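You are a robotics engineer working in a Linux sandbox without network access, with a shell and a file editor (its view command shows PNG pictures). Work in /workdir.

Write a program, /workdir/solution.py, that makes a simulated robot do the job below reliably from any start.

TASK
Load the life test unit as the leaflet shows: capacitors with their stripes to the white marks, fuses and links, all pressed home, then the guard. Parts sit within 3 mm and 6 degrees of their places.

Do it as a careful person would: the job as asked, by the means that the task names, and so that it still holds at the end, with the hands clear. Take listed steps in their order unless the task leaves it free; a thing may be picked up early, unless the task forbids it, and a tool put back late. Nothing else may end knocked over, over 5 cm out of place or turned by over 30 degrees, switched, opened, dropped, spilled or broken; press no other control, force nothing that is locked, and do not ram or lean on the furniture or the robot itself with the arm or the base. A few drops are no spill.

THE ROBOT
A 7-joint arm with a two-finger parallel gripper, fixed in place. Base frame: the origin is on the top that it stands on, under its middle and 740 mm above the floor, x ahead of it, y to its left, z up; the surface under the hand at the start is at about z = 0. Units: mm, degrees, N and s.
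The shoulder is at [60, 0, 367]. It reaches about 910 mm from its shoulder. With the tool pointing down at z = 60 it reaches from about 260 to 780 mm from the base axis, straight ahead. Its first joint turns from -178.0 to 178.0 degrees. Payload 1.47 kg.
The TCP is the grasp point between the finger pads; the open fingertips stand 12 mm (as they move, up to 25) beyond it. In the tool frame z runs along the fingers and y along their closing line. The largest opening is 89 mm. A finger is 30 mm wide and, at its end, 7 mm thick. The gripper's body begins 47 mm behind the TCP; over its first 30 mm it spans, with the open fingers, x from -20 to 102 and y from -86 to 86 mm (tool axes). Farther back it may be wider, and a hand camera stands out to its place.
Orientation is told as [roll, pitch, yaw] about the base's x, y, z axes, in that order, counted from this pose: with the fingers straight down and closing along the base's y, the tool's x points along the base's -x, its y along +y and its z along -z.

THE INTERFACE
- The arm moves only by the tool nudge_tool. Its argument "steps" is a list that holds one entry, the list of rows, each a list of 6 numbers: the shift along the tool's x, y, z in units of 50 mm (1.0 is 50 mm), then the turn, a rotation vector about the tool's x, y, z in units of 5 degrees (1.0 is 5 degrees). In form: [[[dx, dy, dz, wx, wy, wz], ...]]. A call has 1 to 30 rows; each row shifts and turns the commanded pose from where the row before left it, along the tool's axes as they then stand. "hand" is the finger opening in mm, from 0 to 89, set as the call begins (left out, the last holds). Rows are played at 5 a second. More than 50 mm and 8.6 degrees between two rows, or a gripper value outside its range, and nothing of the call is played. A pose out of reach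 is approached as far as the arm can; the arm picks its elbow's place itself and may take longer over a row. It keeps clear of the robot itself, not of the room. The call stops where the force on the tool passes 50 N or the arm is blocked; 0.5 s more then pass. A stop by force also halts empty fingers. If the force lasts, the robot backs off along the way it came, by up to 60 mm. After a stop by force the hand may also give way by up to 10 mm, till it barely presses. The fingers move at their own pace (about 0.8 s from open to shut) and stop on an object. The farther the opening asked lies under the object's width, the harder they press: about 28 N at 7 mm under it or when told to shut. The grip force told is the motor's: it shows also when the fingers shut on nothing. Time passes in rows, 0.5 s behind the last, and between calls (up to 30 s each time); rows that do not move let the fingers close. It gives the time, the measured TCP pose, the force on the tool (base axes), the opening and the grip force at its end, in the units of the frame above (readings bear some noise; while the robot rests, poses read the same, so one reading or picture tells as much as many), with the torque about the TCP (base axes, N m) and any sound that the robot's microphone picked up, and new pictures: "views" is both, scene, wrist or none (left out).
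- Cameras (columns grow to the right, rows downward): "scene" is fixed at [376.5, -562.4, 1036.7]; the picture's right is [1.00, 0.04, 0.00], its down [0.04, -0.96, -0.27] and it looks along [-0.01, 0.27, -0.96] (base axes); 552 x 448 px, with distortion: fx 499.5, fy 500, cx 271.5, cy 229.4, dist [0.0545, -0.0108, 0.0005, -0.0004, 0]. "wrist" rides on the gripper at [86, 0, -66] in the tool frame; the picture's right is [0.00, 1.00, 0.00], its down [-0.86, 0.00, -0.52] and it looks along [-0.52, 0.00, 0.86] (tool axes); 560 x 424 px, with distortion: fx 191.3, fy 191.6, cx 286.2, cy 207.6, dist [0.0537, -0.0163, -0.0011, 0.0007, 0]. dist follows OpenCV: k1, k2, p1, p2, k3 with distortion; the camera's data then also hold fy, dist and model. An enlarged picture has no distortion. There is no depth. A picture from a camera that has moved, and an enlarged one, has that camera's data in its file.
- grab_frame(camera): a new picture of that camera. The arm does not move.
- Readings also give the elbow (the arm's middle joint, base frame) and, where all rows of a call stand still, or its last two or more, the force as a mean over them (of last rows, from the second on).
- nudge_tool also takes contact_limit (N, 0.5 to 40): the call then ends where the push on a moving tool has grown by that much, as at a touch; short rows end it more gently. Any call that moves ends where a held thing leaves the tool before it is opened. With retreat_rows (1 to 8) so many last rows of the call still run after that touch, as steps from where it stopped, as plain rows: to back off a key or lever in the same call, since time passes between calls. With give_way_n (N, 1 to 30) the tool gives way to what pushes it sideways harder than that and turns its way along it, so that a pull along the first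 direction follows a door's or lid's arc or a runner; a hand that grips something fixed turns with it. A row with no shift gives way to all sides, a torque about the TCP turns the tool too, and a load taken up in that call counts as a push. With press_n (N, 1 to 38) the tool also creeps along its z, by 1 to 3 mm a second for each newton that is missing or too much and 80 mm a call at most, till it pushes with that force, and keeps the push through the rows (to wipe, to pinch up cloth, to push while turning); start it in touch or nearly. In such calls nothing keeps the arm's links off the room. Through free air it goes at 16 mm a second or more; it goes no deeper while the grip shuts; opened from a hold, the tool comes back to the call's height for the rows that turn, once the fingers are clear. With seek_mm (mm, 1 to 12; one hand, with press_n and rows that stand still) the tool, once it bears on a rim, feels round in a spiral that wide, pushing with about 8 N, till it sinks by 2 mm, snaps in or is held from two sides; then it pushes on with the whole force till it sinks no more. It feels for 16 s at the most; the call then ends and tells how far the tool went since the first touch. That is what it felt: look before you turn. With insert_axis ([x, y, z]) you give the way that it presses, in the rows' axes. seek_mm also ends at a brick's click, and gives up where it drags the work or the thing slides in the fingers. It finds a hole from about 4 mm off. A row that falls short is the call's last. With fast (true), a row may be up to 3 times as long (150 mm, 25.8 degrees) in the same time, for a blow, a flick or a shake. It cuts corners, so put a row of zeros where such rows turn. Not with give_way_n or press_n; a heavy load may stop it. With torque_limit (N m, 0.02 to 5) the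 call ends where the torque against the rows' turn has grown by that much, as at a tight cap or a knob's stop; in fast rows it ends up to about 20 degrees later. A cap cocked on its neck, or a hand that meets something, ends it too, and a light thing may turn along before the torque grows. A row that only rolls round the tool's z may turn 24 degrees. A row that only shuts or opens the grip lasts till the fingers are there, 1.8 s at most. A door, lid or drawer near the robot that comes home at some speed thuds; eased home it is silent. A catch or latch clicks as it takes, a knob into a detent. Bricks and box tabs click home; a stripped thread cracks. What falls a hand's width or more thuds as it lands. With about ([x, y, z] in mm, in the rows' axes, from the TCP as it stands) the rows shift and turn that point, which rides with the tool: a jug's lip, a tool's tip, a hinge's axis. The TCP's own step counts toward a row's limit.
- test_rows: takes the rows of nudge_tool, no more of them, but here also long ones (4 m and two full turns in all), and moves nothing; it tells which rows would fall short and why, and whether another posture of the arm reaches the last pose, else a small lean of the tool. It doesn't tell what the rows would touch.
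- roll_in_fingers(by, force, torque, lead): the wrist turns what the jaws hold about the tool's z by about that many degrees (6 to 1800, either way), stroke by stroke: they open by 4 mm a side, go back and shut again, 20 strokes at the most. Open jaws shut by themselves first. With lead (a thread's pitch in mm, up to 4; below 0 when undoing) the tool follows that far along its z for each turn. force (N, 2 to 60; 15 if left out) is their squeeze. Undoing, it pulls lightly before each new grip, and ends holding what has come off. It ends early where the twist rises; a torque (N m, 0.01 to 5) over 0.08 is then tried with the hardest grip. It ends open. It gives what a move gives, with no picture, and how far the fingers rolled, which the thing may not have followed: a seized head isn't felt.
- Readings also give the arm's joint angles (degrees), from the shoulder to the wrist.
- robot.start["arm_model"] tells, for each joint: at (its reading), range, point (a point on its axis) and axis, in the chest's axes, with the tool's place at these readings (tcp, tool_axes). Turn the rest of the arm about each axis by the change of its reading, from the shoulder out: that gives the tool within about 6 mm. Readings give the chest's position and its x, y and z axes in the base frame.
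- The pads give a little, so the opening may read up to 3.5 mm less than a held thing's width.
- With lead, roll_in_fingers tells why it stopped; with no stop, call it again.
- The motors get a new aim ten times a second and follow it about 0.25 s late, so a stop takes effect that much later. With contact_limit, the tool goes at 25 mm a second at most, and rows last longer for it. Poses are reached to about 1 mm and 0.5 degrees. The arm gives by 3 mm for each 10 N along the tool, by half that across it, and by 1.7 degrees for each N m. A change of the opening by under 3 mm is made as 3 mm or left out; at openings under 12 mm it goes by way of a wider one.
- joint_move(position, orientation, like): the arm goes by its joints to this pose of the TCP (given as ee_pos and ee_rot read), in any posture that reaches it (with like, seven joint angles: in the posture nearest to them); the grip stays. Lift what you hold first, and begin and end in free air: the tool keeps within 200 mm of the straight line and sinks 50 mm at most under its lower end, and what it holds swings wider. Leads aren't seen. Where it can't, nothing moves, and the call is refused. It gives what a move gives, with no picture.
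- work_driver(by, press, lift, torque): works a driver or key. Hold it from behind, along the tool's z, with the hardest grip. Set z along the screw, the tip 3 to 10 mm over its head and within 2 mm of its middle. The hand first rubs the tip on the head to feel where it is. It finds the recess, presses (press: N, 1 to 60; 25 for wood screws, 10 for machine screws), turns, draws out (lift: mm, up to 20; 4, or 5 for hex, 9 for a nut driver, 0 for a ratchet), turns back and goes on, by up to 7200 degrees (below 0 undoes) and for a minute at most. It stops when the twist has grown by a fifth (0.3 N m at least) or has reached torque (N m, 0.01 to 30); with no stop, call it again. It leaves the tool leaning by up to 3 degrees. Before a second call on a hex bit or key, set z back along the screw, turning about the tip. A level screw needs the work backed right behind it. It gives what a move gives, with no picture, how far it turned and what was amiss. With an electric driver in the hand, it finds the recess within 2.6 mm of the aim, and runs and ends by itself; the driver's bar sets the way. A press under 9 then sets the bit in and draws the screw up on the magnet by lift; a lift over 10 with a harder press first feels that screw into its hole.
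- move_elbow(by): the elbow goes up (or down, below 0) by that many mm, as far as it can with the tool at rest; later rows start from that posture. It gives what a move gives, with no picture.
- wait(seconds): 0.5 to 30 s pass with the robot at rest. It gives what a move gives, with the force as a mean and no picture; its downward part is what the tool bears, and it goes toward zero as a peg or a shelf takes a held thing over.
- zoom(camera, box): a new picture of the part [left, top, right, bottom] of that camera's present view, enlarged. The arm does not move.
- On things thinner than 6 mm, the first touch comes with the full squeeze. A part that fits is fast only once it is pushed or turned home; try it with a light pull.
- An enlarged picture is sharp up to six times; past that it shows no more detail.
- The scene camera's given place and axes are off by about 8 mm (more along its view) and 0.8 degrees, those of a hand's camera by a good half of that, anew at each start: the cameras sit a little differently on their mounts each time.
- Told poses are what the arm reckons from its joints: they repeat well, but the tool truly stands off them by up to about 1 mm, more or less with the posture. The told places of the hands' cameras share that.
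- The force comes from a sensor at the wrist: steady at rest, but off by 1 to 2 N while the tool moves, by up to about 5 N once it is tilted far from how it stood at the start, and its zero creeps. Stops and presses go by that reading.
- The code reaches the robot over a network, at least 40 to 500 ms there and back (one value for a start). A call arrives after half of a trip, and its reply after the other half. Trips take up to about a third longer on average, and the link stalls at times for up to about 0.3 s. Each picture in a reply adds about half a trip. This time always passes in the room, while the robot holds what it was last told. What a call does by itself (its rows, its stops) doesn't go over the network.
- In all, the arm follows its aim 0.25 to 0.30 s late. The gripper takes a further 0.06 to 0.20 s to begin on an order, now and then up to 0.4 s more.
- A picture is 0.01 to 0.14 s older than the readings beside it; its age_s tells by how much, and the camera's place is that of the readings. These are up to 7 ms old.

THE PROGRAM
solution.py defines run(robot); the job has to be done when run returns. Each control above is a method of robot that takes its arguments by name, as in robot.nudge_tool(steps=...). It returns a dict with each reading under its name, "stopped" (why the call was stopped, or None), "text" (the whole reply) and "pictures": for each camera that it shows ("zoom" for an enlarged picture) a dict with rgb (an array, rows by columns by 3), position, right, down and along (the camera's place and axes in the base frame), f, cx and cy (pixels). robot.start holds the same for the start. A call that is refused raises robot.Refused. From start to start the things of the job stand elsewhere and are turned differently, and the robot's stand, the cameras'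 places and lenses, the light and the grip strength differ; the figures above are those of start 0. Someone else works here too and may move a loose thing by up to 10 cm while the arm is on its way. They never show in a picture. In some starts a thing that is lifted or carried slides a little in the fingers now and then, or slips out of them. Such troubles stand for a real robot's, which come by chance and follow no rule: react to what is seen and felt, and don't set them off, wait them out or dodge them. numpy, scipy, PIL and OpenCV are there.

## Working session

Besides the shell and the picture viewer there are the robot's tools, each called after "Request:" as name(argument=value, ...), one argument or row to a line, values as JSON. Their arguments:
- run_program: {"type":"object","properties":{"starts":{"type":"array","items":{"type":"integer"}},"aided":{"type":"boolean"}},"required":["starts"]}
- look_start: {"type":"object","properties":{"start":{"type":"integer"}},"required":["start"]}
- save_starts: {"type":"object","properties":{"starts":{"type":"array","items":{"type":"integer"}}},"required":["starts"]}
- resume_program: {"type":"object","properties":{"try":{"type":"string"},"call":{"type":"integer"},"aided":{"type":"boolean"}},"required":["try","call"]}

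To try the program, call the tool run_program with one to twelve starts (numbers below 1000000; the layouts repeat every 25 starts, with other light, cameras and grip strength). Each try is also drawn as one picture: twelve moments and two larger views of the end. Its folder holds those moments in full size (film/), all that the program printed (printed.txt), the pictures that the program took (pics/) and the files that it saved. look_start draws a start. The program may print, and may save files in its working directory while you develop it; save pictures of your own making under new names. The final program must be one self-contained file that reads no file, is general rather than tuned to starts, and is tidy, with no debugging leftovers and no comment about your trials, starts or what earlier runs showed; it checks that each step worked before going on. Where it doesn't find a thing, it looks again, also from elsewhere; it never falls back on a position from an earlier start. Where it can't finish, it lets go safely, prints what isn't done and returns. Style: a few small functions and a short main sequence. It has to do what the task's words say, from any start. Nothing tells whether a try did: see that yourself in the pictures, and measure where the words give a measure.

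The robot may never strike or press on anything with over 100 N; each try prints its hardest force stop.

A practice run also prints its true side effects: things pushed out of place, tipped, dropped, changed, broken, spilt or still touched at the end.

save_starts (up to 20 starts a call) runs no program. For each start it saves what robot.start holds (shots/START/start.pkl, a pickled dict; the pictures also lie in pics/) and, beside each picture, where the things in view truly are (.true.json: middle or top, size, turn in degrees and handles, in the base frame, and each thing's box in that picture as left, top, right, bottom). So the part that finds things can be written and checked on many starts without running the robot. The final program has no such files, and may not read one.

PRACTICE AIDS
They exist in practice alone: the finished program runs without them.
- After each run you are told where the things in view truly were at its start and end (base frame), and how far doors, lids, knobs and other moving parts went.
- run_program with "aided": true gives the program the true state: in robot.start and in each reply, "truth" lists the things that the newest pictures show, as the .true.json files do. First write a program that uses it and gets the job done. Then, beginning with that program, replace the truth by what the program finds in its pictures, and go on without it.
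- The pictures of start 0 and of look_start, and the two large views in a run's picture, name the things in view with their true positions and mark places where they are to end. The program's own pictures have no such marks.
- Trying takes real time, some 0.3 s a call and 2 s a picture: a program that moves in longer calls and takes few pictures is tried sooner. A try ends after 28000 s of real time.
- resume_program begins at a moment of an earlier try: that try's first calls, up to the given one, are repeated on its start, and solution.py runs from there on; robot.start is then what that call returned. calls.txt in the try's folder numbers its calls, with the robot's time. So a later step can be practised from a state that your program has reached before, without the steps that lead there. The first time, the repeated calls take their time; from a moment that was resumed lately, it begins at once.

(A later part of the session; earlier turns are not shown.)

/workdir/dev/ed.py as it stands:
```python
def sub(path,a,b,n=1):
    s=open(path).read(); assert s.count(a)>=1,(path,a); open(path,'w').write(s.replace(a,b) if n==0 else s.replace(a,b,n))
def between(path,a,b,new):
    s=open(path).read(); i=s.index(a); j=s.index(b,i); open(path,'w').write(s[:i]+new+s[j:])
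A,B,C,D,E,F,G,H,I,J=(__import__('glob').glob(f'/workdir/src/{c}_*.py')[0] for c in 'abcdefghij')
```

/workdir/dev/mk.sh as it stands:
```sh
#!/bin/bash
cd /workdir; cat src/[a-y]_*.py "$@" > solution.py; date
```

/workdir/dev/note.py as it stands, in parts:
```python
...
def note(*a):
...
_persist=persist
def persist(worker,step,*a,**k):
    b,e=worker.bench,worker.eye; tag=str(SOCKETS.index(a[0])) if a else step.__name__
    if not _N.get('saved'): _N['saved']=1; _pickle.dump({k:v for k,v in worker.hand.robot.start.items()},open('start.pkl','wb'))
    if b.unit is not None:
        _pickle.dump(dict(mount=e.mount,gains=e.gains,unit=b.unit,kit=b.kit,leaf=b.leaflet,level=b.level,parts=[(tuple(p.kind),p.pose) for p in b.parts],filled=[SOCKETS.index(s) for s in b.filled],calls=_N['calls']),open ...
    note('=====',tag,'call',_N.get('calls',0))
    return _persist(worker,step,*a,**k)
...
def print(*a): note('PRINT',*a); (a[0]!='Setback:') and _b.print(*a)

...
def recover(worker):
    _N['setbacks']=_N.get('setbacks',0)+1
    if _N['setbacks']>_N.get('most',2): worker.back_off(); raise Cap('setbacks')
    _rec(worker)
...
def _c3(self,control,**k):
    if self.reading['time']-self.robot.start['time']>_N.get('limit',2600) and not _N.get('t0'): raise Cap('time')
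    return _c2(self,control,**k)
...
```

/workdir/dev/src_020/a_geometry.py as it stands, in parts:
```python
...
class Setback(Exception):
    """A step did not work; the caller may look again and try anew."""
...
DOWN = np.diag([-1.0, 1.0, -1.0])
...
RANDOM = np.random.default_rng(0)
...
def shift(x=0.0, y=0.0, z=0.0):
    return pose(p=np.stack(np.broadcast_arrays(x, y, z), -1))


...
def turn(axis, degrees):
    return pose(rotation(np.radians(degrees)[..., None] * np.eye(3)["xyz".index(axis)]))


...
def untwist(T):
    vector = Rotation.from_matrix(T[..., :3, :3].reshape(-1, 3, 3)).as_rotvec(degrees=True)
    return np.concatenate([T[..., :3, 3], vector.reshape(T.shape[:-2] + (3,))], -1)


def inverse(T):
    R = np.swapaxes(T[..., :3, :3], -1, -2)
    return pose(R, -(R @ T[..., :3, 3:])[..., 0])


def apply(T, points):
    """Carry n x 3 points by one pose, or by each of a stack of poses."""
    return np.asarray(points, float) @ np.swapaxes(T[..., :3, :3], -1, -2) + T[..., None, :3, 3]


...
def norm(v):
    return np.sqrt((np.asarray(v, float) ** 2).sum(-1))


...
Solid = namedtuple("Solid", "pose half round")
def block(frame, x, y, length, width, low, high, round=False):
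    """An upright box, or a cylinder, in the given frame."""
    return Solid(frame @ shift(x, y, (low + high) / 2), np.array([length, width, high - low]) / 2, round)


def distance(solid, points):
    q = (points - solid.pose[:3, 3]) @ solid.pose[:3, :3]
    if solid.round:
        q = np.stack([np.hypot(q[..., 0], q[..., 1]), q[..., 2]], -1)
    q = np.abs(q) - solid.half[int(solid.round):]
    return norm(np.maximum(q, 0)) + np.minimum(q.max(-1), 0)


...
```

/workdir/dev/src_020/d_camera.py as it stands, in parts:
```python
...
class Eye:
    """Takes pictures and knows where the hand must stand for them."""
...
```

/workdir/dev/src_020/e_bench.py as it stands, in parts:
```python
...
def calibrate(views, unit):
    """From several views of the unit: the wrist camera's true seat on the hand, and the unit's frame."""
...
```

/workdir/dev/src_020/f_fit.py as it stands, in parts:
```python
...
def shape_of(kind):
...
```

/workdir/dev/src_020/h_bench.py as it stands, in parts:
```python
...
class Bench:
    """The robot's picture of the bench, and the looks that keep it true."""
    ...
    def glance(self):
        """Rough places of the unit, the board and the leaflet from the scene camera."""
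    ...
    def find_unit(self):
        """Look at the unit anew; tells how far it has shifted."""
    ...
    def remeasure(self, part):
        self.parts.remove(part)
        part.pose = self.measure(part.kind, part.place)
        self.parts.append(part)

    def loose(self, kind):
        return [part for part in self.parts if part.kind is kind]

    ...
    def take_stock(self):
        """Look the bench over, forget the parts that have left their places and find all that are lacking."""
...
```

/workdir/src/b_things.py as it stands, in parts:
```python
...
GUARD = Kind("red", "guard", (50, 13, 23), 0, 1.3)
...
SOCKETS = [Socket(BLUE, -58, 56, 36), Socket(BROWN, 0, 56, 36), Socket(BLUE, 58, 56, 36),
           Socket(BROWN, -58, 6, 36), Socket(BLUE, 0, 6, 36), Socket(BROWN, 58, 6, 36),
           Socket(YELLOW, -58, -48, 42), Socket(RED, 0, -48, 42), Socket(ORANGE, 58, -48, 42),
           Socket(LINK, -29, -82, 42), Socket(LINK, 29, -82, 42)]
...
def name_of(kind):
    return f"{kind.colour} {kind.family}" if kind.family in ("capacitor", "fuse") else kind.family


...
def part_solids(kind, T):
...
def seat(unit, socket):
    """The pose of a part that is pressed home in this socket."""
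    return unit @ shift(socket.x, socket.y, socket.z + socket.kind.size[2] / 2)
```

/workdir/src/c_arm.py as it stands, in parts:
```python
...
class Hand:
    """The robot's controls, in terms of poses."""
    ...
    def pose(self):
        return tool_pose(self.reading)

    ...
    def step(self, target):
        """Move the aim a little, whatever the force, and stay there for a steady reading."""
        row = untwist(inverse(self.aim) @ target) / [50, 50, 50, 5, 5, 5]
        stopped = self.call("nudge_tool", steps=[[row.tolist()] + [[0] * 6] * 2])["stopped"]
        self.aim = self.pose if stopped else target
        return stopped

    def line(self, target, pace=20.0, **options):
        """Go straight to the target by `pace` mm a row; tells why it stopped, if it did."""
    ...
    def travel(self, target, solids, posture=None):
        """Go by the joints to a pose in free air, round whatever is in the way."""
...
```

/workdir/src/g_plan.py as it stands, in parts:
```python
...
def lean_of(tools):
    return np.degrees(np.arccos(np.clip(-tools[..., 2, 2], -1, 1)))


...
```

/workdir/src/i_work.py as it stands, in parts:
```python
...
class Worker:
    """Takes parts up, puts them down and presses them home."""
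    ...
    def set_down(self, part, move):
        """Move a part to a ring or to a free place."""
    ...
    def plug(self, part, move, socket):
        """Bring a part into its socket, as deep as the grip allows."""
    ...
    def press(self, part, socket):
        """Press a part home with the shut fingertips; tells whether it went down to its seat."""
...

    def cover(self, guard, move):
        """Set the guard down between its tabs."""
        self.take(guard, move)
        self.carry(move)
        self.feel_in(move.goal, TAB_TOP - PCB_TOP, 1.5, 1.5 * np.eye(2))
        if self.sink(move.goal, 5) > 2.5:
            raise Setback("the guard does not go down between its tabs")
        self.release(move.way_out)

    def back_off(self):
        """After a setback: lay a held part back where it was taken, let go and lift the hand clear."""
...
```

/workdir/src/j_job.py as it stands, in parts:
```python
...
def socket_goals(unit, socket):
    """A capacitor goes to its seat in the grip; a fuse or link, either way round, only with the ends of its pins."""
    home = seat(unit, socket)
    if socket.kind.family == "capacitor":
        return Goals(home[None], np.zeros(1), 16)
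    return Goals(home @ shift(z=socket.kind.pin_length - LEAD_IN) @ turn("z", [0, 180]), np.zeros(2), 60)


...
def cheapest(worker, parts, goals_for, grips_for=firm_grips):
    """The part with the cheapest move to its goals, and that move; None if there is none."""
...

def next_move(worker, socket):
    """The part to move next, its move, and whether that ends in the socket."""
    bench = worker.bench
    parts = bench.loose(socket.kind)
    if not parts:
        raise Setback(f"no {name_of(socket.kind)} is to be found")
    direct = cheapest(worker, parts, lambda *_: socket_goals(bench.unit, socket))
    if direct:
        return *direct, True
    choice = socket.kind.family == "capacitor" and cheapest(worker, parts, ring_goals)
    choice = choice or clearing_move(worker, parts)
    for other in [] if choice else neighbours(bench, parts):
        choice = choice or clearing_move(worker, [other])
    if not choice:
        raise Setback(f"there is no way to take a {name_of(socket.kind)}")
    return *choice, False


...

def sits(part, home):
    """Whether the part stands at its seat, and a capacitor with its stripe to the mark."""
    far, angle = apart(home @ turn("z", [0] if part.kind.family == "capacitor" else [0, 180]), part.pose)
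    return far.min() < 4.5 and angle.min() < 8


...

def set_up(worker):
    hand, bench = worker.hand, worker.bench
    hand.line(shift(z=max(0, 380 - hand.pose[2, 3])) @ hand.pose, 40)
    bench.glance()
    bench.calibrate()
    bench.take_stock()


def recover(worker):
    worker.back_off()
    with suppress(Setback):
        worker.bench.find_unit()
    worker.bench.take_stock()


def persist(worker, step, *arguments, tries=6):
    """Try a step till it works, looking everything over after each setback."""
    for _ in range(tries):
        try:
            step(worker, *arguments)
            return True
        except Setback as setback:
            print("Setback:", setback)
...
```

```bash
cd /workdir; python - <<'E'
exec(open('dev/ed.py').read())
between(J,'def next_move(','    choice = socket.kind.family == "capacitor" and','''def blockers(bench, socket):
    """The loose parts that lie in or over this socket."""
    body = part_solids(socket.kind, seat(bench.unit, socket))[0]
    shaft = Solid(shift(z=20) @ body.pose, body.half + [0, 0, 20], body.round)
    return [part for part in bench.parts if distance(shaft, apply(part.pose, shape_of(part.kind).skin[:, :3])).min() < 3]


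def next_move(worker, socket):
    """The part to move next, its move, and whether that ends in the socket."""
    bench = worker.bench
    parts = blockers(bench, socket)[:1] or bench.loose(socket.kind)
    if not parts:
        raise Setback(f"no {name_of(socket.kind)} is to be found")
    wanted = parts[0].kind is socket.kind
    direct = wanted and cheapest(worker, parts, lambda *_: socket_goals(bench.unit, socket))
    if direct:
        return *direct, True
''')
sub(J,'choice = socket.kind.family == "capacitor" and cheapest','choice = wanted and socket.kind.family == "capacitor" and cheapest')
sub(J,'there is no way to take a {name_of(socket.kind)}','there is no way to take the {name_of(parts[0].kind)}')
between(J,'def sits(','def cover(','''def stands_in(part, home, most_high):
    """Whether the part stands in its socket, a capacitor with its stripe to the mark, at most so high over its seat."""
    off = untwist(inverse(home @ turn("z", [0] if part.kind.family == "capacitor" else [0, 180])) @ part.pose)
    return bool(((norm(off[:, :2]) < 3) & (off[:, 2] < most_high) & (np.abs(off[:, 5]) < 7) & (norm(off[:, 3:5]) < 9)).any())


def advance(worker, socket):
    """Make the next move towards filling this socket; returns the part if it now stands in there."""
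    bench = worker.bench
    part, move, last = next_move(worker, socket)
    note("MOVE", socket, part.kind, part.place, last, move.firm, move.cost, lean_of(part.pose @ move.grip), lean_of(move.goal @ move.grip), (move.goal @ move.grip)[2, 0], move.goal, move.width, move.opening)
    try:
        if last:
            before = bench.unit
            if bench.find_unit() > 4:
                raise Setback("the unit has been moved")
            worker.plug(part, move._replace(goal=bench.unit @ inverse(before) @ move.goal), socket)
            return part
        worker.set_down(part, move)
        if move.firm and part.pose[2, 2] > 0.9 and part.kind is not GUARD:
            return None
    except Moved:
        pass
    bench.remeasure(part)
    return None


def fill(worker, socket):
    """Bring a part into this socket, by way of a ring or a free place where needed, and press it home."""
    bench = worker.bench
    part = next((part for part in bench.loose(socket.kind) if stands_in(part, seat(bench.unit, socket), 10)), None)
    for _ in range(10):
        part = part or advance(worker, socket)
        for _ in range(2 if part else 0):
            if worker.press(part, socket) and stands_in(part, seat(bench.unit, socket), 3.5):
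                bench.parts.remove(part)
                bench.filled.append(socket)
                return
            bench.find_unit()
            bench.remeasure(part)
            if not stands_in(part, seat(bench.unit, socket), 10):
                break
        part = None
    raise Setback(f"the {name_of(socket.kind)} would not go home")


''')
between(J,'def set_up(','\0' if 0 else 'def persist(','''def set_up(worker):
    hand, bench = worker.hand, worker.bench
    hand.line(shift(z=max(0, 380 - hand.pose[2, 3])) @ hand.pose, 40)
    bench.glance()
    bench.calibrate()
    bench.take_stock()


def look_elsewhere(worker):
    """Swing the arm to another place, so that the scene camera sees what it has hidden."""
    target = turn("z", RANDOM.uniform(-70, 70)) @ pose(DOWN, (400, 0, 420))
    worker.hand.travel(target, [block(np.eye(4), 0, 0, 4000, 4000, -200, 300)])


def recover(worker):
    worker.back_off()
    with suppress(Setback):
        worker.bench.find_unit()
    worker.bench.take_stock()


''')
s=open(J).read(); s=s[:s.index('def persist(')]+'''def persist(worker, step, *arguments, tries=7):
    """Try a step till it works, looking everything over after each setback."""
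    for _ in range(tries):
        try:
            step(worker, *arguments)
            return True
        except Setback as setback:
            print("Setback:", setback)
            note("SETBACK", setback)
        try:
            (look_elsewhere if step is set_up else recover)(worker)
        except Setback as setback:
            note("SETBACK in recovery", setback)
    return False


def run(robot):
    hand = Hand(robot)
    worker = Worker(Bench(hand, Eye(hand)))
    done = (persist(worker, set_up) and all(persist(worker, fill, socket) for socket in SOCKETS)
            and persist(worker, cover))
    with suppress(Setback):
        hand.line(shift(z=80) @ hand.pose, contact_limit=10)
    undone = [name_of(socket.kind) for socket in SOCKETS if socket not in worker.bench.filled] + ["guard"]
    print("The unit is loaded and its guard is on." if done else "Not fitted: " + ", ".join(undone))
'''
open(J,'w').write(s)
E
sed -i "s/'most',2/'most',4/; s/'limit',2600/'limit',2400/" dev/note.py
cd dev; export OMP_NUM_THREADS=1 OPENBLAS_NUM_THREADS=1; time timeout 570 python sim.py 2>&1 | cut -c1-260
```

```text
0 [45s] 0:1|11>15 1:4|46>45R,2|0>0 2:4|45>45R,1|0>0 3:4|45>45R,2|0>0 4:5|60>30R,1|15>15 5:4|44>45R,1|0>0 6:1|16>15U 7:8|60>53D! 8:6|37>53D! 9:4|37>53D 10:7|15>15L,4|52>38D G:2
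1 [57s] 0:5|45>45R,1|0>0 1:9|34>60R,1|0>0 2:5|30>60R,1|0>0 3:13|47>45R,1|0>0 4:5|45>45R,1|0>0 5:6|30>30(9s)P,3|45>45R,1|0>0 6:4|7>7!L,9|52>38D! 7:8|14>15!L,8|52>38D! 8:4|1>0!L,10|45>45U! 9:11|38>53D 10:8|33>33P,7|27>0L,9|52>38D G:3
2 [45s] 0:4|45>45R,1|15>15 1:4|45>45R,2|15>15 2:5|60>30R,1|15>15 3:4|32>60R,2|15>15 4:6|33>60R,1|0>0 5:8|29>60R,2|0>0 6:8|27>0L,7|45>45U! 7:9|15>15P,6|53>38D! 8:7|1>55!L,4|42>8!L,6|45>45U! 9:5|36>53D 10:6|37>53D G:2
3 [45s] 0:3|30>60R,1|0>0 1:4|45>45R,1|0>0 2:3|30>60R,1|0>0 3:7|34>60R,2|0>0 4:4|33>60R,1|0>0 5:7|45>45(9s)P,3|46>45R,2|0>0 6:5|1>0!L,6|45>45D! 7:6|45>45D! 8:6|59>53D! 9:6|29>60D 10:5|22>15L,4|38>53U G:3
4 [52s] 0:3|46>45R,1|15>15 1:3|60>30R,1|0>0 2:4|45>45R,1|0>0 3:1|15>15L,3|45>45R,1|0>0 4:10|33>60R,1|0>0 5:5|0>0P,3|46>45R,1|0>0 6:7|2>0!L,7|45>45D! 7:8|20>53D! 8:7|0>0!L,6|45>45D! 9:4|16>60D 10:7|26>0L,4|52>38D G:2
5 [72s] 0:4|30>60R,1|15>15 1:4|45>45R,2|15>15 2:5|48>45R,1|0>0 3:9|47>45R,1|0>0 4:7|29>60R,1|15>15 5:5|32>30L,3|45>45R,1|0>0 6:8|38>53D! 7:6|15>15(14s)P,8|1>55!L,3|35>0!L,6|45>45U! 8:10|30>30P,6|44>45U! 9:6|16>15L,5|52>38D 10:9|15>15P,5|58>53D G:2
6 [49s] 0:3|45>45R,1|15>15 1:3|45>45R,1|0>0 2:7|33>60R,1|0>0 3:4|46>45R,1|0>0 4:8|62>30R,1|15>15 5:2|0>0L,3|45>45R,1|0>0 6:7|5>15!L,6|45>45D! 7:6|8>8!L,6|52>38D! 8:6|39>53U! 9:8|8>8L,4|52>38D 10:10|30>30P,4|51>38D G:2
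7 [57s] 0:4|27>45(8s)L,2|45>45R,1|0>0 1:4|44>45R,2|0>0 2:4|30>30L,3|45>45R,2|0>0 3:6|29>60R,1|0>0 4:4|22>15L,3|45>45R,1|0>0 5:9|31>60R,1|0>0 6:7|67>23D! 7:8|38>53D! 8:7|40>53D! 9:7|52>38D 10:7|38>53D G:1
8 [66s] 0:1|15>15(9s) 1:3|45>45R,1|0>0 2:1|15>15 3:7|47>45R,1|0>0 4:7|30>60R,1|0>0 5:2|0>0L,4|45>45R,1|0>0 6:9|15>15P,6|46>45D! 7:4|24>8!L,6|52>38D! 8:5|1>0!L,6|45>45D! 9:6|18>15L,5|38>53U 10:5|0>0L,5|52>38D
9 [50s] 0:3|45>45R,1|15>15 1:6|31>60R,2|0>0 2:10|47>45R,1|15>15 3:7|47>45R,1|0>0 4:3|31>30L,3|45>45R,1|15>15 5:9|45>45R,2|15>15 6:7|7>8!L,9|52>38D! 7:8|1>0L,7|52>38D! 8:5|19>0!L,9|52>38D! 9:4|18>15L,7|52>38D 10:5|28>8L,7|60>30D G:3
10 [49s] 0:3|45>45R,1|15>15 1:7|15>15 2:3|45>45R,1|15>15 3:6|33>60R,2|0>0 4:3|44>45R,1|0>0 5:1|1>0L,3|30>60R,2|0>0 6:7|38>53D! 7:11|30>30P,6|46>45U! 8:11|15>15P,6|45>45U! 9:4|15>15L,5|38>53U 10:10|26>23L,4|38>53U G:3
11 [42s] 0:3|30>60R,1|15>15 1:4|45>45R,1|0>0 2:9|47>45R,1|0>0 3:4|61>30R,1|0>0 4:10|34>60R,1|0>0 5:1|0>0L,4|45>45R,2|15>15 6:9|23>38D! 7:10|36>53D! 8:6|2>0!L,6|45>45D! 9:4|37>53D 10:6|0>55L,9|65>60D G:3
12 [37s] 0:4|45>45R,1|0>0 1:3|30>60R,2|0>0 2:8|32>60R,1|15>15 3:6|47>45R,2|0>0 4:10|30>60R,1|0>0 5:6|61>30R,1|0>0 6:8|37>53D! 7:3|1>0!L,6|52>38D! 8:6|37>53D! 9:6|37>53D 10:6|12>8L,4|52>38D G:2
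13 [41s] 0:3|44>45R,1|15>15 1:3|45>45R,1|0>0 2:3|60>30R,1|15>15 3:3|45>45R,2|0>0 4:2|21>15L,3|45>45R,1|15>15 5:7|61>30R,1|0>0 6:6|63>45D! 7:6|60>30D! 8:12|0>0P,6|46>45U! 9:8|38>53D 10:9|1>0L,4|52>38D G:2
14 [50s] 0:5|47>45R,1|15>15 1:5|46>45R,2|15>15 2:5|61>30R,1|15>15 3:4|48>45R,1|0>0 4:4|35>30L,4|45>45R,1|0>0 5:3|31>30L,4|45>45R,1|0>0 6:12|45>45P,8|67>23D! 7:9|0>0L,6|52>38D! 8:4|24>0!L,8|68>23D! 9:7|60>30D 10:6|15>15P,7|30>0L,8|60>30D G:2
15 [52s] 0:8|31>60R,1|15>15 1:3|45>45R,2|0>0 2:3|30>30L,3|45>45R,1|15>15 3:5|60>30R,1|0>0 4:7|30>15L,3|45>45R,1|0>0 5:13|34>60R,2|0>0 6:8|15>15P,8|52>38D! 7:7|53>38D! 8:2|1>0!L,9|60>30D! 9:5|58>15D 10:13|44>45U G:3
17 [45s] 0:4|30>60R,1|0>0 1:8|45>45R,2|0>0 2:7|46>45R,1|0>0 3:10|47>45R,1|0>0 4:8|60>30R,1|15>15 5:11|48>45R,1|0>0 6:(guard)5|23>23R,10|1>0!L,6|45>45D! 7:7|7>8!L,6|52>38D! 8:8|0>0L,6|45>45D! 9:6|30>60D 10:5|16>15L,4|52>38D G:2
16 [89s] 0:6|31>60R,2|15>15 1:8|45>45R,3|15>15 2:9|33>60R,2|15>15 3:2|14>15(22s)L,4|45>45R,3|15>15 4:4|21>15L,5|45>45R,1|15>15 5:9|45>45(23s)P,5|44>45R,3|15>15 6:10|29>30!L,7|52>38D! 7:6|52>38D! 8:7|29>60U! 9:9|53>38D 10:9|1>0L,5|52>38D G:1
18 [54s] 0:4|44>45R,1|15>15 1:9|47>45R,3|15>15 2:4|30>60R,1|15>15 3:8|45>45R,1|0>0 4:2|21>15L,3|30>60R,1|0>0 5:4|30>15L,3|45>45R,1|0>0 6:5|1>0!L,7|45>45D! 7:7|45>45(11s)P,6|55>38D! 8:7|41>45U! 9:9|1>0L,5|52>38D 10:10|0>0L,4|52>38D G:2
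19 [56s] 0:6|30>60R,1|15>15 1:6|45>45R,1|0>0 2:9|47>45R,1|0>0 3:3|21>15L,4|45>45R,1|0>0 4:2|15>15L,3|45>45R,1|0>0 5:5|15>15L,3|45>45R,1|0>0 6:8|38>53U! 7:5|8>8!L,6|68>23D! 8:3|1>0!L,6|45>45U! 9:7|45>45D 10:6|15>15P,4|34>53U G:1
real	9m30.017s
user	0m0.378s
sys	0m0.065s
```

```bash
cd /workdir; dev/mk.sh dev/note.py; python -c "import ast;ast.parse(open('solution.py').read())"
```

```text
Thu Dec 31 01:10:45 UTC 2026
```

Request:
run_program(
  starts=[100,101,102,104,107,109,112,116,121,123],
  aided=true,
)

```text
start 100: the program ran to its end; ended at 1357 s after 778 calls; force stops 1, the hardest at 50 N; side effects: none; picture: runs/026_start100/film.png
truly, at the start (base frame, mm): life test unit middle [392.0, -301.0, 30.0], turned -45.0 degrees; clear guard middle [646.0, -391.0, 48.0], turned -45.0 degrees; blue test capacitor middle [181.0, -202.0, 27.0], turned -11.0 degrees; brown test capacitor middle [326.0, -159.0, 25.0], turned -70.0 degrees; blue test capacitor middle [426.0, -32.0, 21.0], turned 34.0 degrees; brown test capacitor middle [243.0, -205.0, 25.0], turned -46.0 degrees; blue test capacitor middle [197.0, -60.0, 27.0], turned -148.0 degrees; brown test capacitor middle [305.0, -10.0, 25.0], turned 174.0 degrees; yellow plug-in fuse middle [525.0, -432.0, 30.0], turned 107.0 degrees; red plug-in fuse middle [336.0, -438.0, 10.0], turned -47.0 degrees; orange plug-in fuse middle [514.0, -571.0, 17.0], turned -137.0 degrees; white link plug middle [452.0, -152.0, 18.0], turned -175.0 degrees; white link plug middle [537.0, -588.0, 18.0], turned 21.0 degrees; life test kit board middle [414.0, -279.0, 13.0], turned -45.0 degrees
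truly, at the end (base frame, mm): life test unit middle [386.0, -300.0, 30.0], turned -46.0 degrees; clear guard middle [636.0, -395.0, 48.0], turned -46.0 degrees; blue test capacitor middle [386.0, -219.0, 53.0], turned -46.0 degrees; brown test capacitor middle [431.0, -337.0, 49.0], turned -46.0 degrees; blue test capacitor middle [467.0, -302.0, 53.0], turned -46.0 degrees; blue test capacitor middle [391.0, -296.0, 53.0], turned -46.0 degrees; brown test capacitor middle [426.0, -261.0, 49.0], turned -46.0 degrees; yellow plug-in fuse middle [516.0, -431.0, 33.0], turned 107.0 degrees; red plug-in fuse middle [332.0, -441.0, 10.0], turned -46.0 degrees; orange plug-in fuse middle [504.0, -572.0, 17.0], turned -138.0 degrees; white link plug middle [447.0, -153.0, 18.0], turned -175.0 degrees; white link plug middle [526.0, -589.0, 18.0], turned 20.0 degrees; life test kit board middle [408.0, -279.0, 13.0], turned -46.0 degrees; black banana plug middle [762.0, -476.0, 6.0], turned -45.0 degrees; black banana plug middle [790.0, -504.0, 6.0], turned -45.0 degrees; green banana plug middle [822.0, -536.0, 6.0], turned -45.0 degrees
CAP setbacks

start 101: the program ran to its end; ended at 1820 s after 1134 calls; force stops 1, the hardest at 50 N; side effects: none; picture: runs/026_start101/film.png
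truly, at the start (base frame, mm): life test unit middle [494.0, 86.0, 30.0], turned -90.0 degrees; clear guard middle [733.0, 180.0, 48.0], turned 0.0 degrees; blue test capacitor middle [243.0, -24.0, 27.0], turned -58.0 degrees; brown test capacitor middle [203.0, 242.0, 25.0], turned -6.0 degrees; blue test capacitor middle [287.0, 246.0, 27.0], turned -1.0 degrees; brown test capacitor middle [177.0, 122.0, 25.0], turned 170.0 degrees; blue test capacitor middle [287.0, 125.0, 27.0], turned -110.0 degrees; brown test capacitor middle [293.0, -22.0, 25.0], turned -76.0 degrees; yellow plug-in fuse middle [682.0, -47.0, 17.0], turned 122.0 degrees; red plug-in fuse middle [800.0, 24.0, 17.0], turned 120.0 degrees; orange plug-in fuse middle [584.0, 256.0, 17.0], turned 14.0 degrees; white link plug middle [598.0, 221.0, 18.0], turned -179.0 degrees; white link plug middle [784.0, -78.0, 12.0], turned -72.0 degrees; leaflet middle [411.0, 415.0, 133.0], turned 8.0 degrees; life test kit board middle [490.0, 95.0, 13.0], turned 0.0 degrees
truly, at the end (base frame, mm): life test unit middle [494.0, 86.0, 30.0], turned -90.0 degrees; clear guard middle [733.0, 180.0, 48.0], turned 0.0 degrees; blue test capacitor middle [550.0, 28.0, 53.0], turned -90.0 degrees; brown test capacitor middle [551.0, 86.0, 49.0], turned -90.0 degrees; blue test capacitor middle [500.0, 86.0, 53.0], turned -90.0 degrees; brown test capacitor middle [500.0, 28.0, 49.0], turned -90.0 degrees; blue test capacitor middle [550.0, 144.0, 53.0], turned -90.0 degrees; brown test capacitor middle [500.0, 144.0, 49.0], turned -90.0 degrees; yellow plug-in fuse middle [446.0, 144.0, 47.0], turned 90.0 degrees; red plug-in fuse middle [446.0, 86.0, 47.0], turned -90.0 degrees; orange plug-in fuse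 middle [446.0, 28.0, 47.0], turned 90.0 degrees; white link plug middle [597.0, 229.0, 18.0], turned -179.0 degrees; white link plug middle [785.0, -85.0, 6.0], turned -77.0 degrees; life test kit board middle [490.0, 95.0, 13.0], turned 0.0 degrees; leaflet middle [411.0, 415.0, 133.0], turned 8.0 degrees; black banana plug middle [875.0, 202.0, 6.0], turned 0.0 degrees
CAP setbacks

start 102: the program ran to its end; ended at 2253 s after 1461 calls; force stops 0; side effects: none; picture: runs/026_start102/film.png
truly, at the start (base frame, mm): life test unit middle [393.0, -300.0, 30.0], turned -45.0 degrees; clear guard middle [646.0, -391.0, 48.0], turned -45.0 degrees; blue test capacitor middle [129.0, -171.0, 27.0], turned -65.0 degrees; brown test capacitor middle [373.0, -112.0, 25.0], turned -57.0 degrees; blue test capacitor middle [331.0, -154.0, 27.0], turned 36.0 degrees; brown test capacitor middle [371.0, -49.0, 25.0], turned -103.0 degrees; blue test capacitor middle [259.0, 23.0, 27.0], turned -161.0 degrees; brown test capacitor middle [310.0, -20.0, 25.0], turned 8.0 degrees; yellow plug-in fuse middle [261.0, -371.0, 11.0], turned 45.0 degrees; red plug-in fuse middle [537.0, -480.0, 17.0], turned -83.0 degrees; orange plug-in fuse middle [331.0, -445.0, 16.0], turned -39.0 degrees; white link plug middle [481.0, -202.0, 18.0], turned 152.0 degrees; white link plug middle [439.0, -520.0, 18.0], turned -131.0 degrees
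truly, at the end (base frame, mm): life test unit middle [393.0, -301.0, 30.0], turned -45.0 degrees; clear guard middle [415.0, -279.0, 72.0], turned -45.0 degrees; blue test capacitor middle [473.0, -302.0, 53.0], turned -45.0 degrees; brown test capacitor middle [432.0, -261.0, 49.0], turned -45.0 degrees; blue test capacitor middle [397.0, -296.0, 53.0], turned -45.0 degrees; brown test capacitor middle [438.0, -337.0, 49.0], turned -45.0 degrees; blue test capacitor middle [391.0, -220.0, 53.0], turned -45.0 degrees; brown test capacitor middle [356.0, -255.0, 49.0], turned -45.0 degrees; yellow plug-in fuse middle [318.0, -293.0, 47.0], turned 135.0 degrees; red plug-in fuse middle [359.0, -334.0, 47.0], turned 135.0 degrees; orange plug-in fuse middle [400.0, -376.0, 47.0], turned 135.0 degrees; white link plug middle [355.0, -379.0, 47.0], turned 135.0 degrees; white link plug middle [314.0, -338.0, 47.0], turned 135.0 degrees; red banana plug middle [217.0, 69.0, 6.0], turned -45.0 degrees; red banana plug middle [189.0, 97.0, 6.0], turned -45.0 degrees; yellow banana plug middle [157.0, 129.0, 6.0], turned -45.0 degrees
CAP setbacks

start 104: the program ran to its end; ended at 2009 s after 1297 calls; force stops 0; side effects: none; picture: runs/026_start104/film.png
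truly, at the start (base frame, mm): life test unit middle [490.0, 65.0, 30.0], turned 0.0 degrees; clear guard middle [733.0, 180.0, 48.0], turned 0.0 degrees; blue test capacitor middle [245.0, 124.0, 27.0], turned 62.0 degrees; brown test capacitor middle [307.0, 275.0, 13.0], turned 82.0 degrees; blue test capacitor middle [329.0, 39.0, 27.0], turned -65.0 degrees; brown test capacitor middle [242.0, 200.0, 25.0], turned -65.0 degrees; blue test capacitor middle [298.0, -35.0, 27.0], turned -4.0 degrees; brown test capacitor middle [179.0, -7.0, 25.0], turned -45.0 degrees; yellow plug-in fuse middle [767.0, 40.0, 17.0], turned 171.0 degrees; red plug-in fuse middle [729.0, 274.0, 9.0], turned -32.0 degrees; orange plug-in fuse middle [775.0, -63.0, 17.0], turned 177.0 degrees; white link plug middle [540.0, -84.0, 10.0], turned -149.0 degrees; white link plug middle [713.0, -78.0, 12.0], turned 86.0 degrees; leaflet middle [514.0, 412.0, 133.0], turned 5.0 degrees; life test kit board middle [490.0, 95.0, 13.0], turned 0.0 degrees; red test lead middle [85.0, 356.0, 3.0]
truly, at the end (base frame, mm): life test unit middle [490.0, 65.0, 30.0], turned 0.0 degrees; clear guard middle [490.0, 96.0, 72.0], turned 0.0 degrees; blue test capacitor middle [548.0, 121.0, 53.0], turned 0.0 degrees; brown test capacitor middle [548.0, 71.0, 49.0], turned 0.0 degrees; blue test capacitor middle [490.0, 71.0, 53.0], turned 0.0 degrees; brown test capacitor middle [432.0, 71.0, 49.0], turned 0.0 degrees; blue test capacitor middle [432.0, 121.0, 53.0], turned 0.0 degrees; brown test capacitor middle [490.0, 121.0, 49.0], turned 0.0 degrees; yellow plug-in fuse middle [432.0, 17.0, 47.0], turned -180.0 degrees; red plug-in fuse middle [490.0, 17.0, 47.0], turned -180.0 degrees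; orange plug-in fuse middle [548.0, 17.0, 47.0], turned -180.0 degrees; white link plug middle [461.0, -17.0, 47.0], turned -180.0 degrees; white link plug middle [520.0, -17.0, 47.0], turned -180.0 degrees; life test kit board middle [490.0, 95.0, 13.0], turned 0.0 degrees; leaflet middle [514.0, 412.0, 133.0], turned 5.0 degrees
The unit is loaded and its guard is on.

start 107: the program ran to its end; ended at 2401 s after 1232 calls; force stops 1, the hardest at 50 N; side effects: life orange fuse is still touched; picture: runs/026_start107/film.png
truly, at the start (base frame, mm): life test unit middle [537.0, -242.0, 30.0], turned -91.0 degrees; clear guard middle [370.0, -17.0, 48.0], turned 90.0 degrees; blue test capacitor middle [510.0, -593.0, 27.0], turned 26.0 degrees; brown test capacitor middle [317.0, -372.0, 25.0], turned 103.0 degrees; blue test capacitor middle [355.0, -624.0, 21.0], turned -74.0 degrees; brown test capacitor middle [323.0, -475.0, 24.0], turned 2.0 degrees; blue test capacitor middle [588.0, -508.0, 27.0], turned -5.0 degrees; brown test capacitor middle [344.0, -444.0, 25.0], turned -47.0 degrees; yellow plug-in fuse middle [298.0, -170.0, 17.0], turned 9.0 degrees; red plug-in fuse middle [327.0, -222.0, 17.0], turned -46.0 degrees; orange plug-in fuse middle [346.0, -160.0, 17.0], turned -45.0 degrees; white link plug middle [387.0, -343.0, 18.0], turned 21.0 degrees; white link plug middle [599.0, 46.0, 18.0], turned 41.0 degrees; life test kit board middle [455.0, -260.0, 13.0], turned 90.0 degrees; leaflet middle [130.0, -349.0, 133.0], turned 80.0 degrees; black banana plug middle [348.0, 125.0, 6.0], turned 90.0 degrees
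truly, at the end (base frame, mm): life test unit middle [539.0, -241.0, 30.0], turned -91.0 degrees; clear guard middle [370.0, -17.0, 48.0], turned 90.0 degrees; blue test capacitor middle [596.0, -185.0, 53.0], turned -91.0 degrees; brown test capacitor middle [544.0, -300.0, 49.0], turned -91.0 degrees; blue test capacitor middle [594.0, -301.0, 53.0], turned -91.0 degrees; brown test capacitor middle [546.0, -184.0, 49.0], turned -91.0 degrees; blue test capacitor middle [545.0, -242.0, 53.0], turned -91.0 degrees; brown test capacitor middle [595.0, -243.0, 49.0], turned -91.0 degrees; yellow plug-in fuse middle [492.0, -183.0, 47.0], turned 89.0 degrees; red plug-in fuse middle [491.0, -240.0, 47.0], turned 89.0 degrees; orange plug-in fuse middle [488.0, -297.0, 58.0], turned 88.0 degrees; white link plug middle [388.0, -343.0, 18.0], turned 21.0 degrees; white link plug middle [600.0, 45.0, 18.0], turned 41.0 degrees; life test kit board middle [455.0, -260.0, 13.0], turned 90.0 degrees; leaflet middle [130.0, -349.0, 133.0], turned 80.0 degrees; red banana plug middle [347.0, -648.0, 6.0], turned 87.0 degrees
CAP time

start 109: the program ran to its end; ended at 1649 s after 1156 calls; force stops 1, the hardest at 50 N; side effects: none; picture: runs/026_start109/film.png
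truly, at the start (base frame, mm): life test unit middle [378.0, -294.0, 30.0], turned 39.0 degrees; clear guard middle [646.0, -391.0, 48.0], turned -45.0 degrees; blue test capacitor middle [257.0, 37.0, 27.0], turned 127.0 degrees; brown test capacitor middle [396.0, -70.0, 25.0], turned -131.0 degrees; blue test capacitor middle [482.0, -167.0, 27.0], turned -158.0 degrees; brown test capacitor middle [296.0, -148.0, 25.0], turned 25.0 degrees; blue test capacitor middle [231.0, -94.0, 27.0], turned -82.0 degrees; brown test capacitor middle [330.0, -39.0, 25.0], turned -48.0 degrees; yellow plug-in fuse middle [513.0, -552.0, 17.0], turned -2.0 degrees; red plug-in fuse middle [575.0, -285.0, 17.0], turned -60.0 degrees; orange plug-in fuse middle [645.0, -266.0, 9.0], turned 156.0 degrees; white link plug middle [440.0, -527.0, 18.0], turned 16.0 degrees; white link plug middle [398.0, -509.0, 12.0], turned -135.0 degrees; leaflet middle [632.0, -45.0, 133.0], turned -47.0 degrees; life test kit board middle [414.0, -279.0, 13.0], turned -45.0 degrees
truly, at the end (base frame, mm): life test unit middle [378.0, -295.0, 30.0], turned 39.0 degrees; clear guard middle [358.0, -271.0, 72.0], turned -141.0 degrees; blue test capacitor middle [387.0, -214.0, 53.0], turned 39.0 degrees; brown test capacitor middle [342.0, -251.0, 49.0], turned 39.0 degrees; blue test capacitor middle [298.0, -288.0, 53.0], turned 39.0 degrees; brown test capacitor middle [419.0, -253.0, 49.0], turned 39.0 degrees; blue test capacitor middle [374.0, -290.0, 53.0], turned 39.0 degrees; brown test capacitor middle [329.0, -326.0, 49.0], turned 39.0 degrees; yellow plug-in fuse middle [363.0, -368.0, 47.0], turned -141.0 degrees; red plug-in fuse middle [408.0, -332.0, 47.0], turned 39.0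 degrees; orange plug-in fuse middle [453.0, -295.0, 47.0], turned -141.0 degrees; white link plug middle [407.0, -377.0, 47.0], turned -141.0 degrees; white link plug middle [452.0, -340.0, 47.0], turned -141.0 degrees; life test kit board middle [414.0, -280.0, 13.0], turned -45.0 degrees; leaflet middle [632.0, -45.0, 133.0], turned -47.0 degrees
The unit is loaded and its guard is on.

start 112: the program ran to its end; ended at 1646 s after 996 calls; force stops 0; side effects: none; picture: runs/026_start112/film.png
truly, at the start (base frame, mm): life test unit middle [384.0, -310.0, 30.0], turned 138.0 degrees; clear guard middle [646.0, -391.0, 48.0], turned -45.0 degrees; blue test capacitor middle [258.0, -117.0, 27.0], turned 28.0 degrees; brown test capacitor middle [508.0, -218.0, 25.0], turned 31.0 degrees; blue test capacitor middle [279.0, -220.0, 27.0], turned -89.0 degrees; brown test capacitor middle [137.0, -176.0, 25.0], turned -78.0 degrees; blue test capacitor middle [190.0, -62.0, 27.0], turned -87.0 degrees; brown test capacitor middle [360.0, -60.0, 25.0], turned -98.0 degrees; yellow plug-in fuse middle [548.0, -239.0, 17.0], turned -70.0 degrees; red plug-in fuse middle [546.0, -287.0, 17.0], turned -58.0 degrees; orange plug-in fuse middle [530.0, -189.0, 17.0], turned -44.0 degrees; white link plug middle [436.0, -519.0, 18.0], turned -158.0 degrees; white link plug middle [673.0, -296.0, 11.0], turned 142.0 degrees; life test kit board middle [414.0, -279.0, 13.0], turned -45.0 degrees
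truly, at the end (base frame, mm): life test unit middle [384.0, -310.0, 30.0], turned 138.0 degrees; clear guard middle [364.0, -333.0, 72.0], turned -42.0 degrees; blue test capacitor middle [381.0, -315.0, 53.0], turned 138.0 degrees; brown test capacitor middle [424.0, -354.0, 49.0], turned 138.0 degrees; blue test capacitor middle [304.0, -313.0, 53.0], turned 138.0 degrees; brown test capacitor middle [337.0, -276.0, 49.0], turned 138.0 degrees; blue test capacitor middle [390.0, -391.0, 53.0], turned 138.0 degrees; brown test capacitor middle [347.0, -352.0, 49.0], turned 138.0 degrees; yellow plug-in fuse middle [460.0, -314.0, 47.0], turned -42.0 degrees; red plug-in fuse middle [417.0, -275.0, 47.0], turned 138.0 degrees; orange plug-in fuse middle [373.0, -236.0, 47.0], turned -42.0 degrees; white link plug middle [461.0, -269.0, 47.0], turned -42.0 degrees; white link plug middle [418.0, -230.0, 47.0], turned -42.0 degrees; life test kit board middle [414.0, -279.0, 13.0], turned -45.0 degrees; leaflet middle [637.0, -62.0, 133.0], turned -43.0 degrees
The unit is loaded and its guard is on.

start 116: the program ran to its end; ended at 1729 s after 1088 calls; force stops 0; side effects: none; picture: runs/026_start116/film.png
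truly, at the start (base frame, mm): life test unit middle [529.0, 7.0, 28.0], turned 179.0 degrees; clear guard middle [287.0, -180.0, 48.0], turned -179.0 degrees; blue test capacitor middle [765.0, -195.0, 27.0], turned -154.0 degrees; brown test capacitor middle [856.0, -184.0, 24.0], turned -16.0 degrees; blue test capacitor middle [498.0, -220.0, 27.0], turned -101.0 degrees; brown test capacitor middle [829.0, 8.0, 25.0], turned 31.0 degrees; blue test capacitor middle [836.0, -116.0, 27.0], turned -30.0 degrees; brown test capacitor middle [687.0, -110.0, 25.0], turned -78.0 degrees; yellow plug-in fuse middle [220.0, -45.0, 17.0], turned 10.0 degrees; red plug-in fuse middle [268.0, 39.0, 17.0], turned 10.0 degrees; orange plug-in fuse middle [428.0, -199.0, 17.0], turned 48.0 degrees; white link plug middle [334.0, 91.0, 6.0], turned -15.0 degrees; white link plug middle [317.0, -39.0, 18.0], turned -87.0 degrees; life test kit board middle [510.0, -95.0, 13.0], turned 180.0 degrees
truly, at the end (base frame, mm): life test unit middle [530.0, 8.0, 28.0], turned 179.0 degrees; clear guard middle [529.0, -22.0, 71.0], turned 179.0 degrees; blue test capacitor middle [529.0, 2.0, 51.0], turned 179.0 degrees; brown test capacitor middle [471.0, 4.0, 47.0], turned 179.0 degrees; blue test capacitor middle [586.0, -49.0, 53.0], turned 179.0 degrees; brown test capacitor middle [528.0, -48.0, 49.0], turned 179.0 degrees; blue test capacitor middle [470.0, -46.0, 53.0], turned 179.0 degrees; brown test capacitor middle [587.0, 1.0, 47.0], turned 179.0 degrees; yellow plug-in fuse middle [589.0, 54.0, 44.0], turned -1.0 degrees; red plug-in fuse middle [531.0, 56.0, 44.0], turned -1.0 degrees; orange plug-in fuse middle [473.0, 57.0, 44.0], turned -1.0 degrees; white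 link plug middle [561.0, 89.0, 43.0], turned -1.0 degrees; white link plug middle [503.0, 91.0, 43.0], turned -1.0 degrees; life test kit board middle [510.0, -95.0, 13.0], turned 180.0 degrees
The unit is loaded and its guard is on.

start 121: the program ran to its end; ended at 1352 s after 900 calls; force stops 0; side effects: none; picture: runs/026_start121/film.png
truly, at the start (base frame, mm): life test unit middle [490.0, 65.0, 30.0], turned 0.0 degrees; clear guard middle [733.0, 180.0, 48.0], turned 0.0 degrees; blue test capacitor middle [230.0, -14.0, 27.0], turned 12.0 degrees; brown test capacitor middle [324.0, 239.0, 24.0], turned -18.0 degrees; blue test capacitor middle [330.0, 95.0, 27.0], turned 55.0 degrees; brown test capacitor middle [209.0, 200.0, 25.0], turned 31.0 degrees; blue test capacitor middle [290.0, 14.0, 27.0], turned 38.0 degrees; brown test capacitor middle [269.0, 195.0, 25.0], turned -45.0 degrees; yellow plug-in fuse middle [500.0, 195.0, 17.0], turned 137.0 degrees; red plug-in fuse middle [526.0, -74.0, 10.0], turned -4.0 degrees; orange plug-in fuse middle [701.0, -56.0, 17.0], turned 91.0 degrees; white link plug middle [770.0, -64.0, 18.0], turned -130.0 degrees; white link plug middle [652.0, -46.0, 18.0], turned -117.0 degrees; life test kit board middle [490.0, 95.0, 13.0], turned 0.0 degrees
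truly, at the end (base frame, mm): life test unit middle [490.0, 65.0, 30.0], turned 0.0 degrees; clear guard middle [491.0, 96.0, 72.0], turned 0.0 degrees; blue test capacitor middle [548.0, 121.0, 53.0], turned 0.0 degrees; brown test capacitor middle [432.0, 71.0, 49.0], turned 0.0 degrees; blue test capacitor middle [490.0, 71.0, 53.0], turned 0.0 degrees; brown test capacitor middle [490.0, 121.0, 49.0], turned 0.0 degrees; blue test capacitor middle [432.0, 121.0, 53.0], turned 0.0 degrees; brown test capacitor middle [548.0, 71.0, 49.0], turned 0.0 degrees; yellow plug-in fuse middle [432.0, 17.0, 47.0], turned 180.0 degrees; red plug-in fuse middle [490.0, 17.0, 47.0], turned 180.0 degrees; orange plug-in fuse middle [548.0, 17.0, 47.0], turned 180.0 degrees; white link plug middle [462.0, -17.0, 47.0], turned 180.0 degrees; white link plug middle [520.0, -17.0, 47.0], turned 180.0 degrees; life test kit board middle [490.0, 95.0, 13.0], turned 0.0 degrees; leaflet middle [570.0, 430.0, 133.0], turned -5.0 degrees
The unit is loaded and its guard is on.

start 123: the program ran to its end; ended at 2401 s after 1291 calls; force stops 1, the hardest at 50 N; side effects: none; picture: runs/026_start123/film.png
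truly, at the start (base frame, mm): life test unit middle [393.0, -300.0, 30.0], turned -45.0 degrees; clear guard middle [646.0, -391.0, 48.0], turned -45.0 degrees; blue test capacitor middle [298.0, -12.0, 27.0], turned 5.0 degrees; brown test capacitor middle [477.0, -136.0, 25.0], turned -50.0 degrees; blue test capacitor middle [258.0, -214.0, 27.0], turned -44.0 degrees; brown test capacitor middle [252.0, -154.0, 24.0], turned -59.0 degrees; blue test capacitor middle [174.0, -46.0, 27.0], turned -177.0 degrees; brown test capacitor middle [205.0, -225.0, 25.0], turned 8.0 degrees; yellow plug-in fuse middle [562.0, -463.0, 29.0], turned -45.0 degrees; red plug-in fuse middle [454.0, -524.0, 17.0], turned -118.0 degrees; orange plug-in fuse middle [559.0, -288.0, 17.0], turned -136.0 degrees; white link plug middle [355.0, -452.0, 18.0], turned 156.0 degrees; white link plug middle [430.0, -490.0, 18.0], turned 95.0 degrees; leaflet middle [700.0, -91.0, 133.0], turned -30.0 degrees; life test kit board middle [414.0, -279.0, 13.0], turned -45.0 degrees; red banana plug middle [217.0, 69.0, 6.0], turned -45.0 degrees
truly, at the end (base frame, mm): life test unit middle [393.0, -301.0, 30.0], turned -45.0 degrees; clear guard middle [646.0, -391.0, 48.0], turned -45.0 degrees; blue test capacitor middle [473.0, -302.0, 53.0], turned -45.0 degrees; brown test capacitor middle [438.0, -338.0, 49.0], turned -45.0 degrees; blue test capacitor middle [391.0, -220.0, 53.0], turned -45.0 degrees; brown test capacitor middle [356.0, -256.0, 49.0], turned -45.0 degrees; blue test capacitor middle [397.0, -297.0, 53.0], turned -45.0 degrees; brown test capacitor middle [432.0, -261.0, 49.0], turned -45.0 degrees; yellow plug-in fuse middle [318.0, -294.0, 47.0], turned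 135.0 degrees; red plug-in fuse middle [359.0, -335.0, 47.0], turned 135.0 degrees; orange plug-in fuse middle [400.0, -376.0, 47.0], turned 135.0 degrees; white link plug middle [355.0, -380.0, 47.0], turned 135.0 degrees; white link plug middle [314.0, -339.0, 47.0], turned 135.0 degrees; black banana plug middle [762.0, -476.0, 6.0], turned -45.0 degrees; black banana plug middle [790.0, -504.0, 6.0], turned -45.0 degrees; green banana plug middle [822.0, -536.0, 6.0], turned -45.0 degrees
CAP time
```

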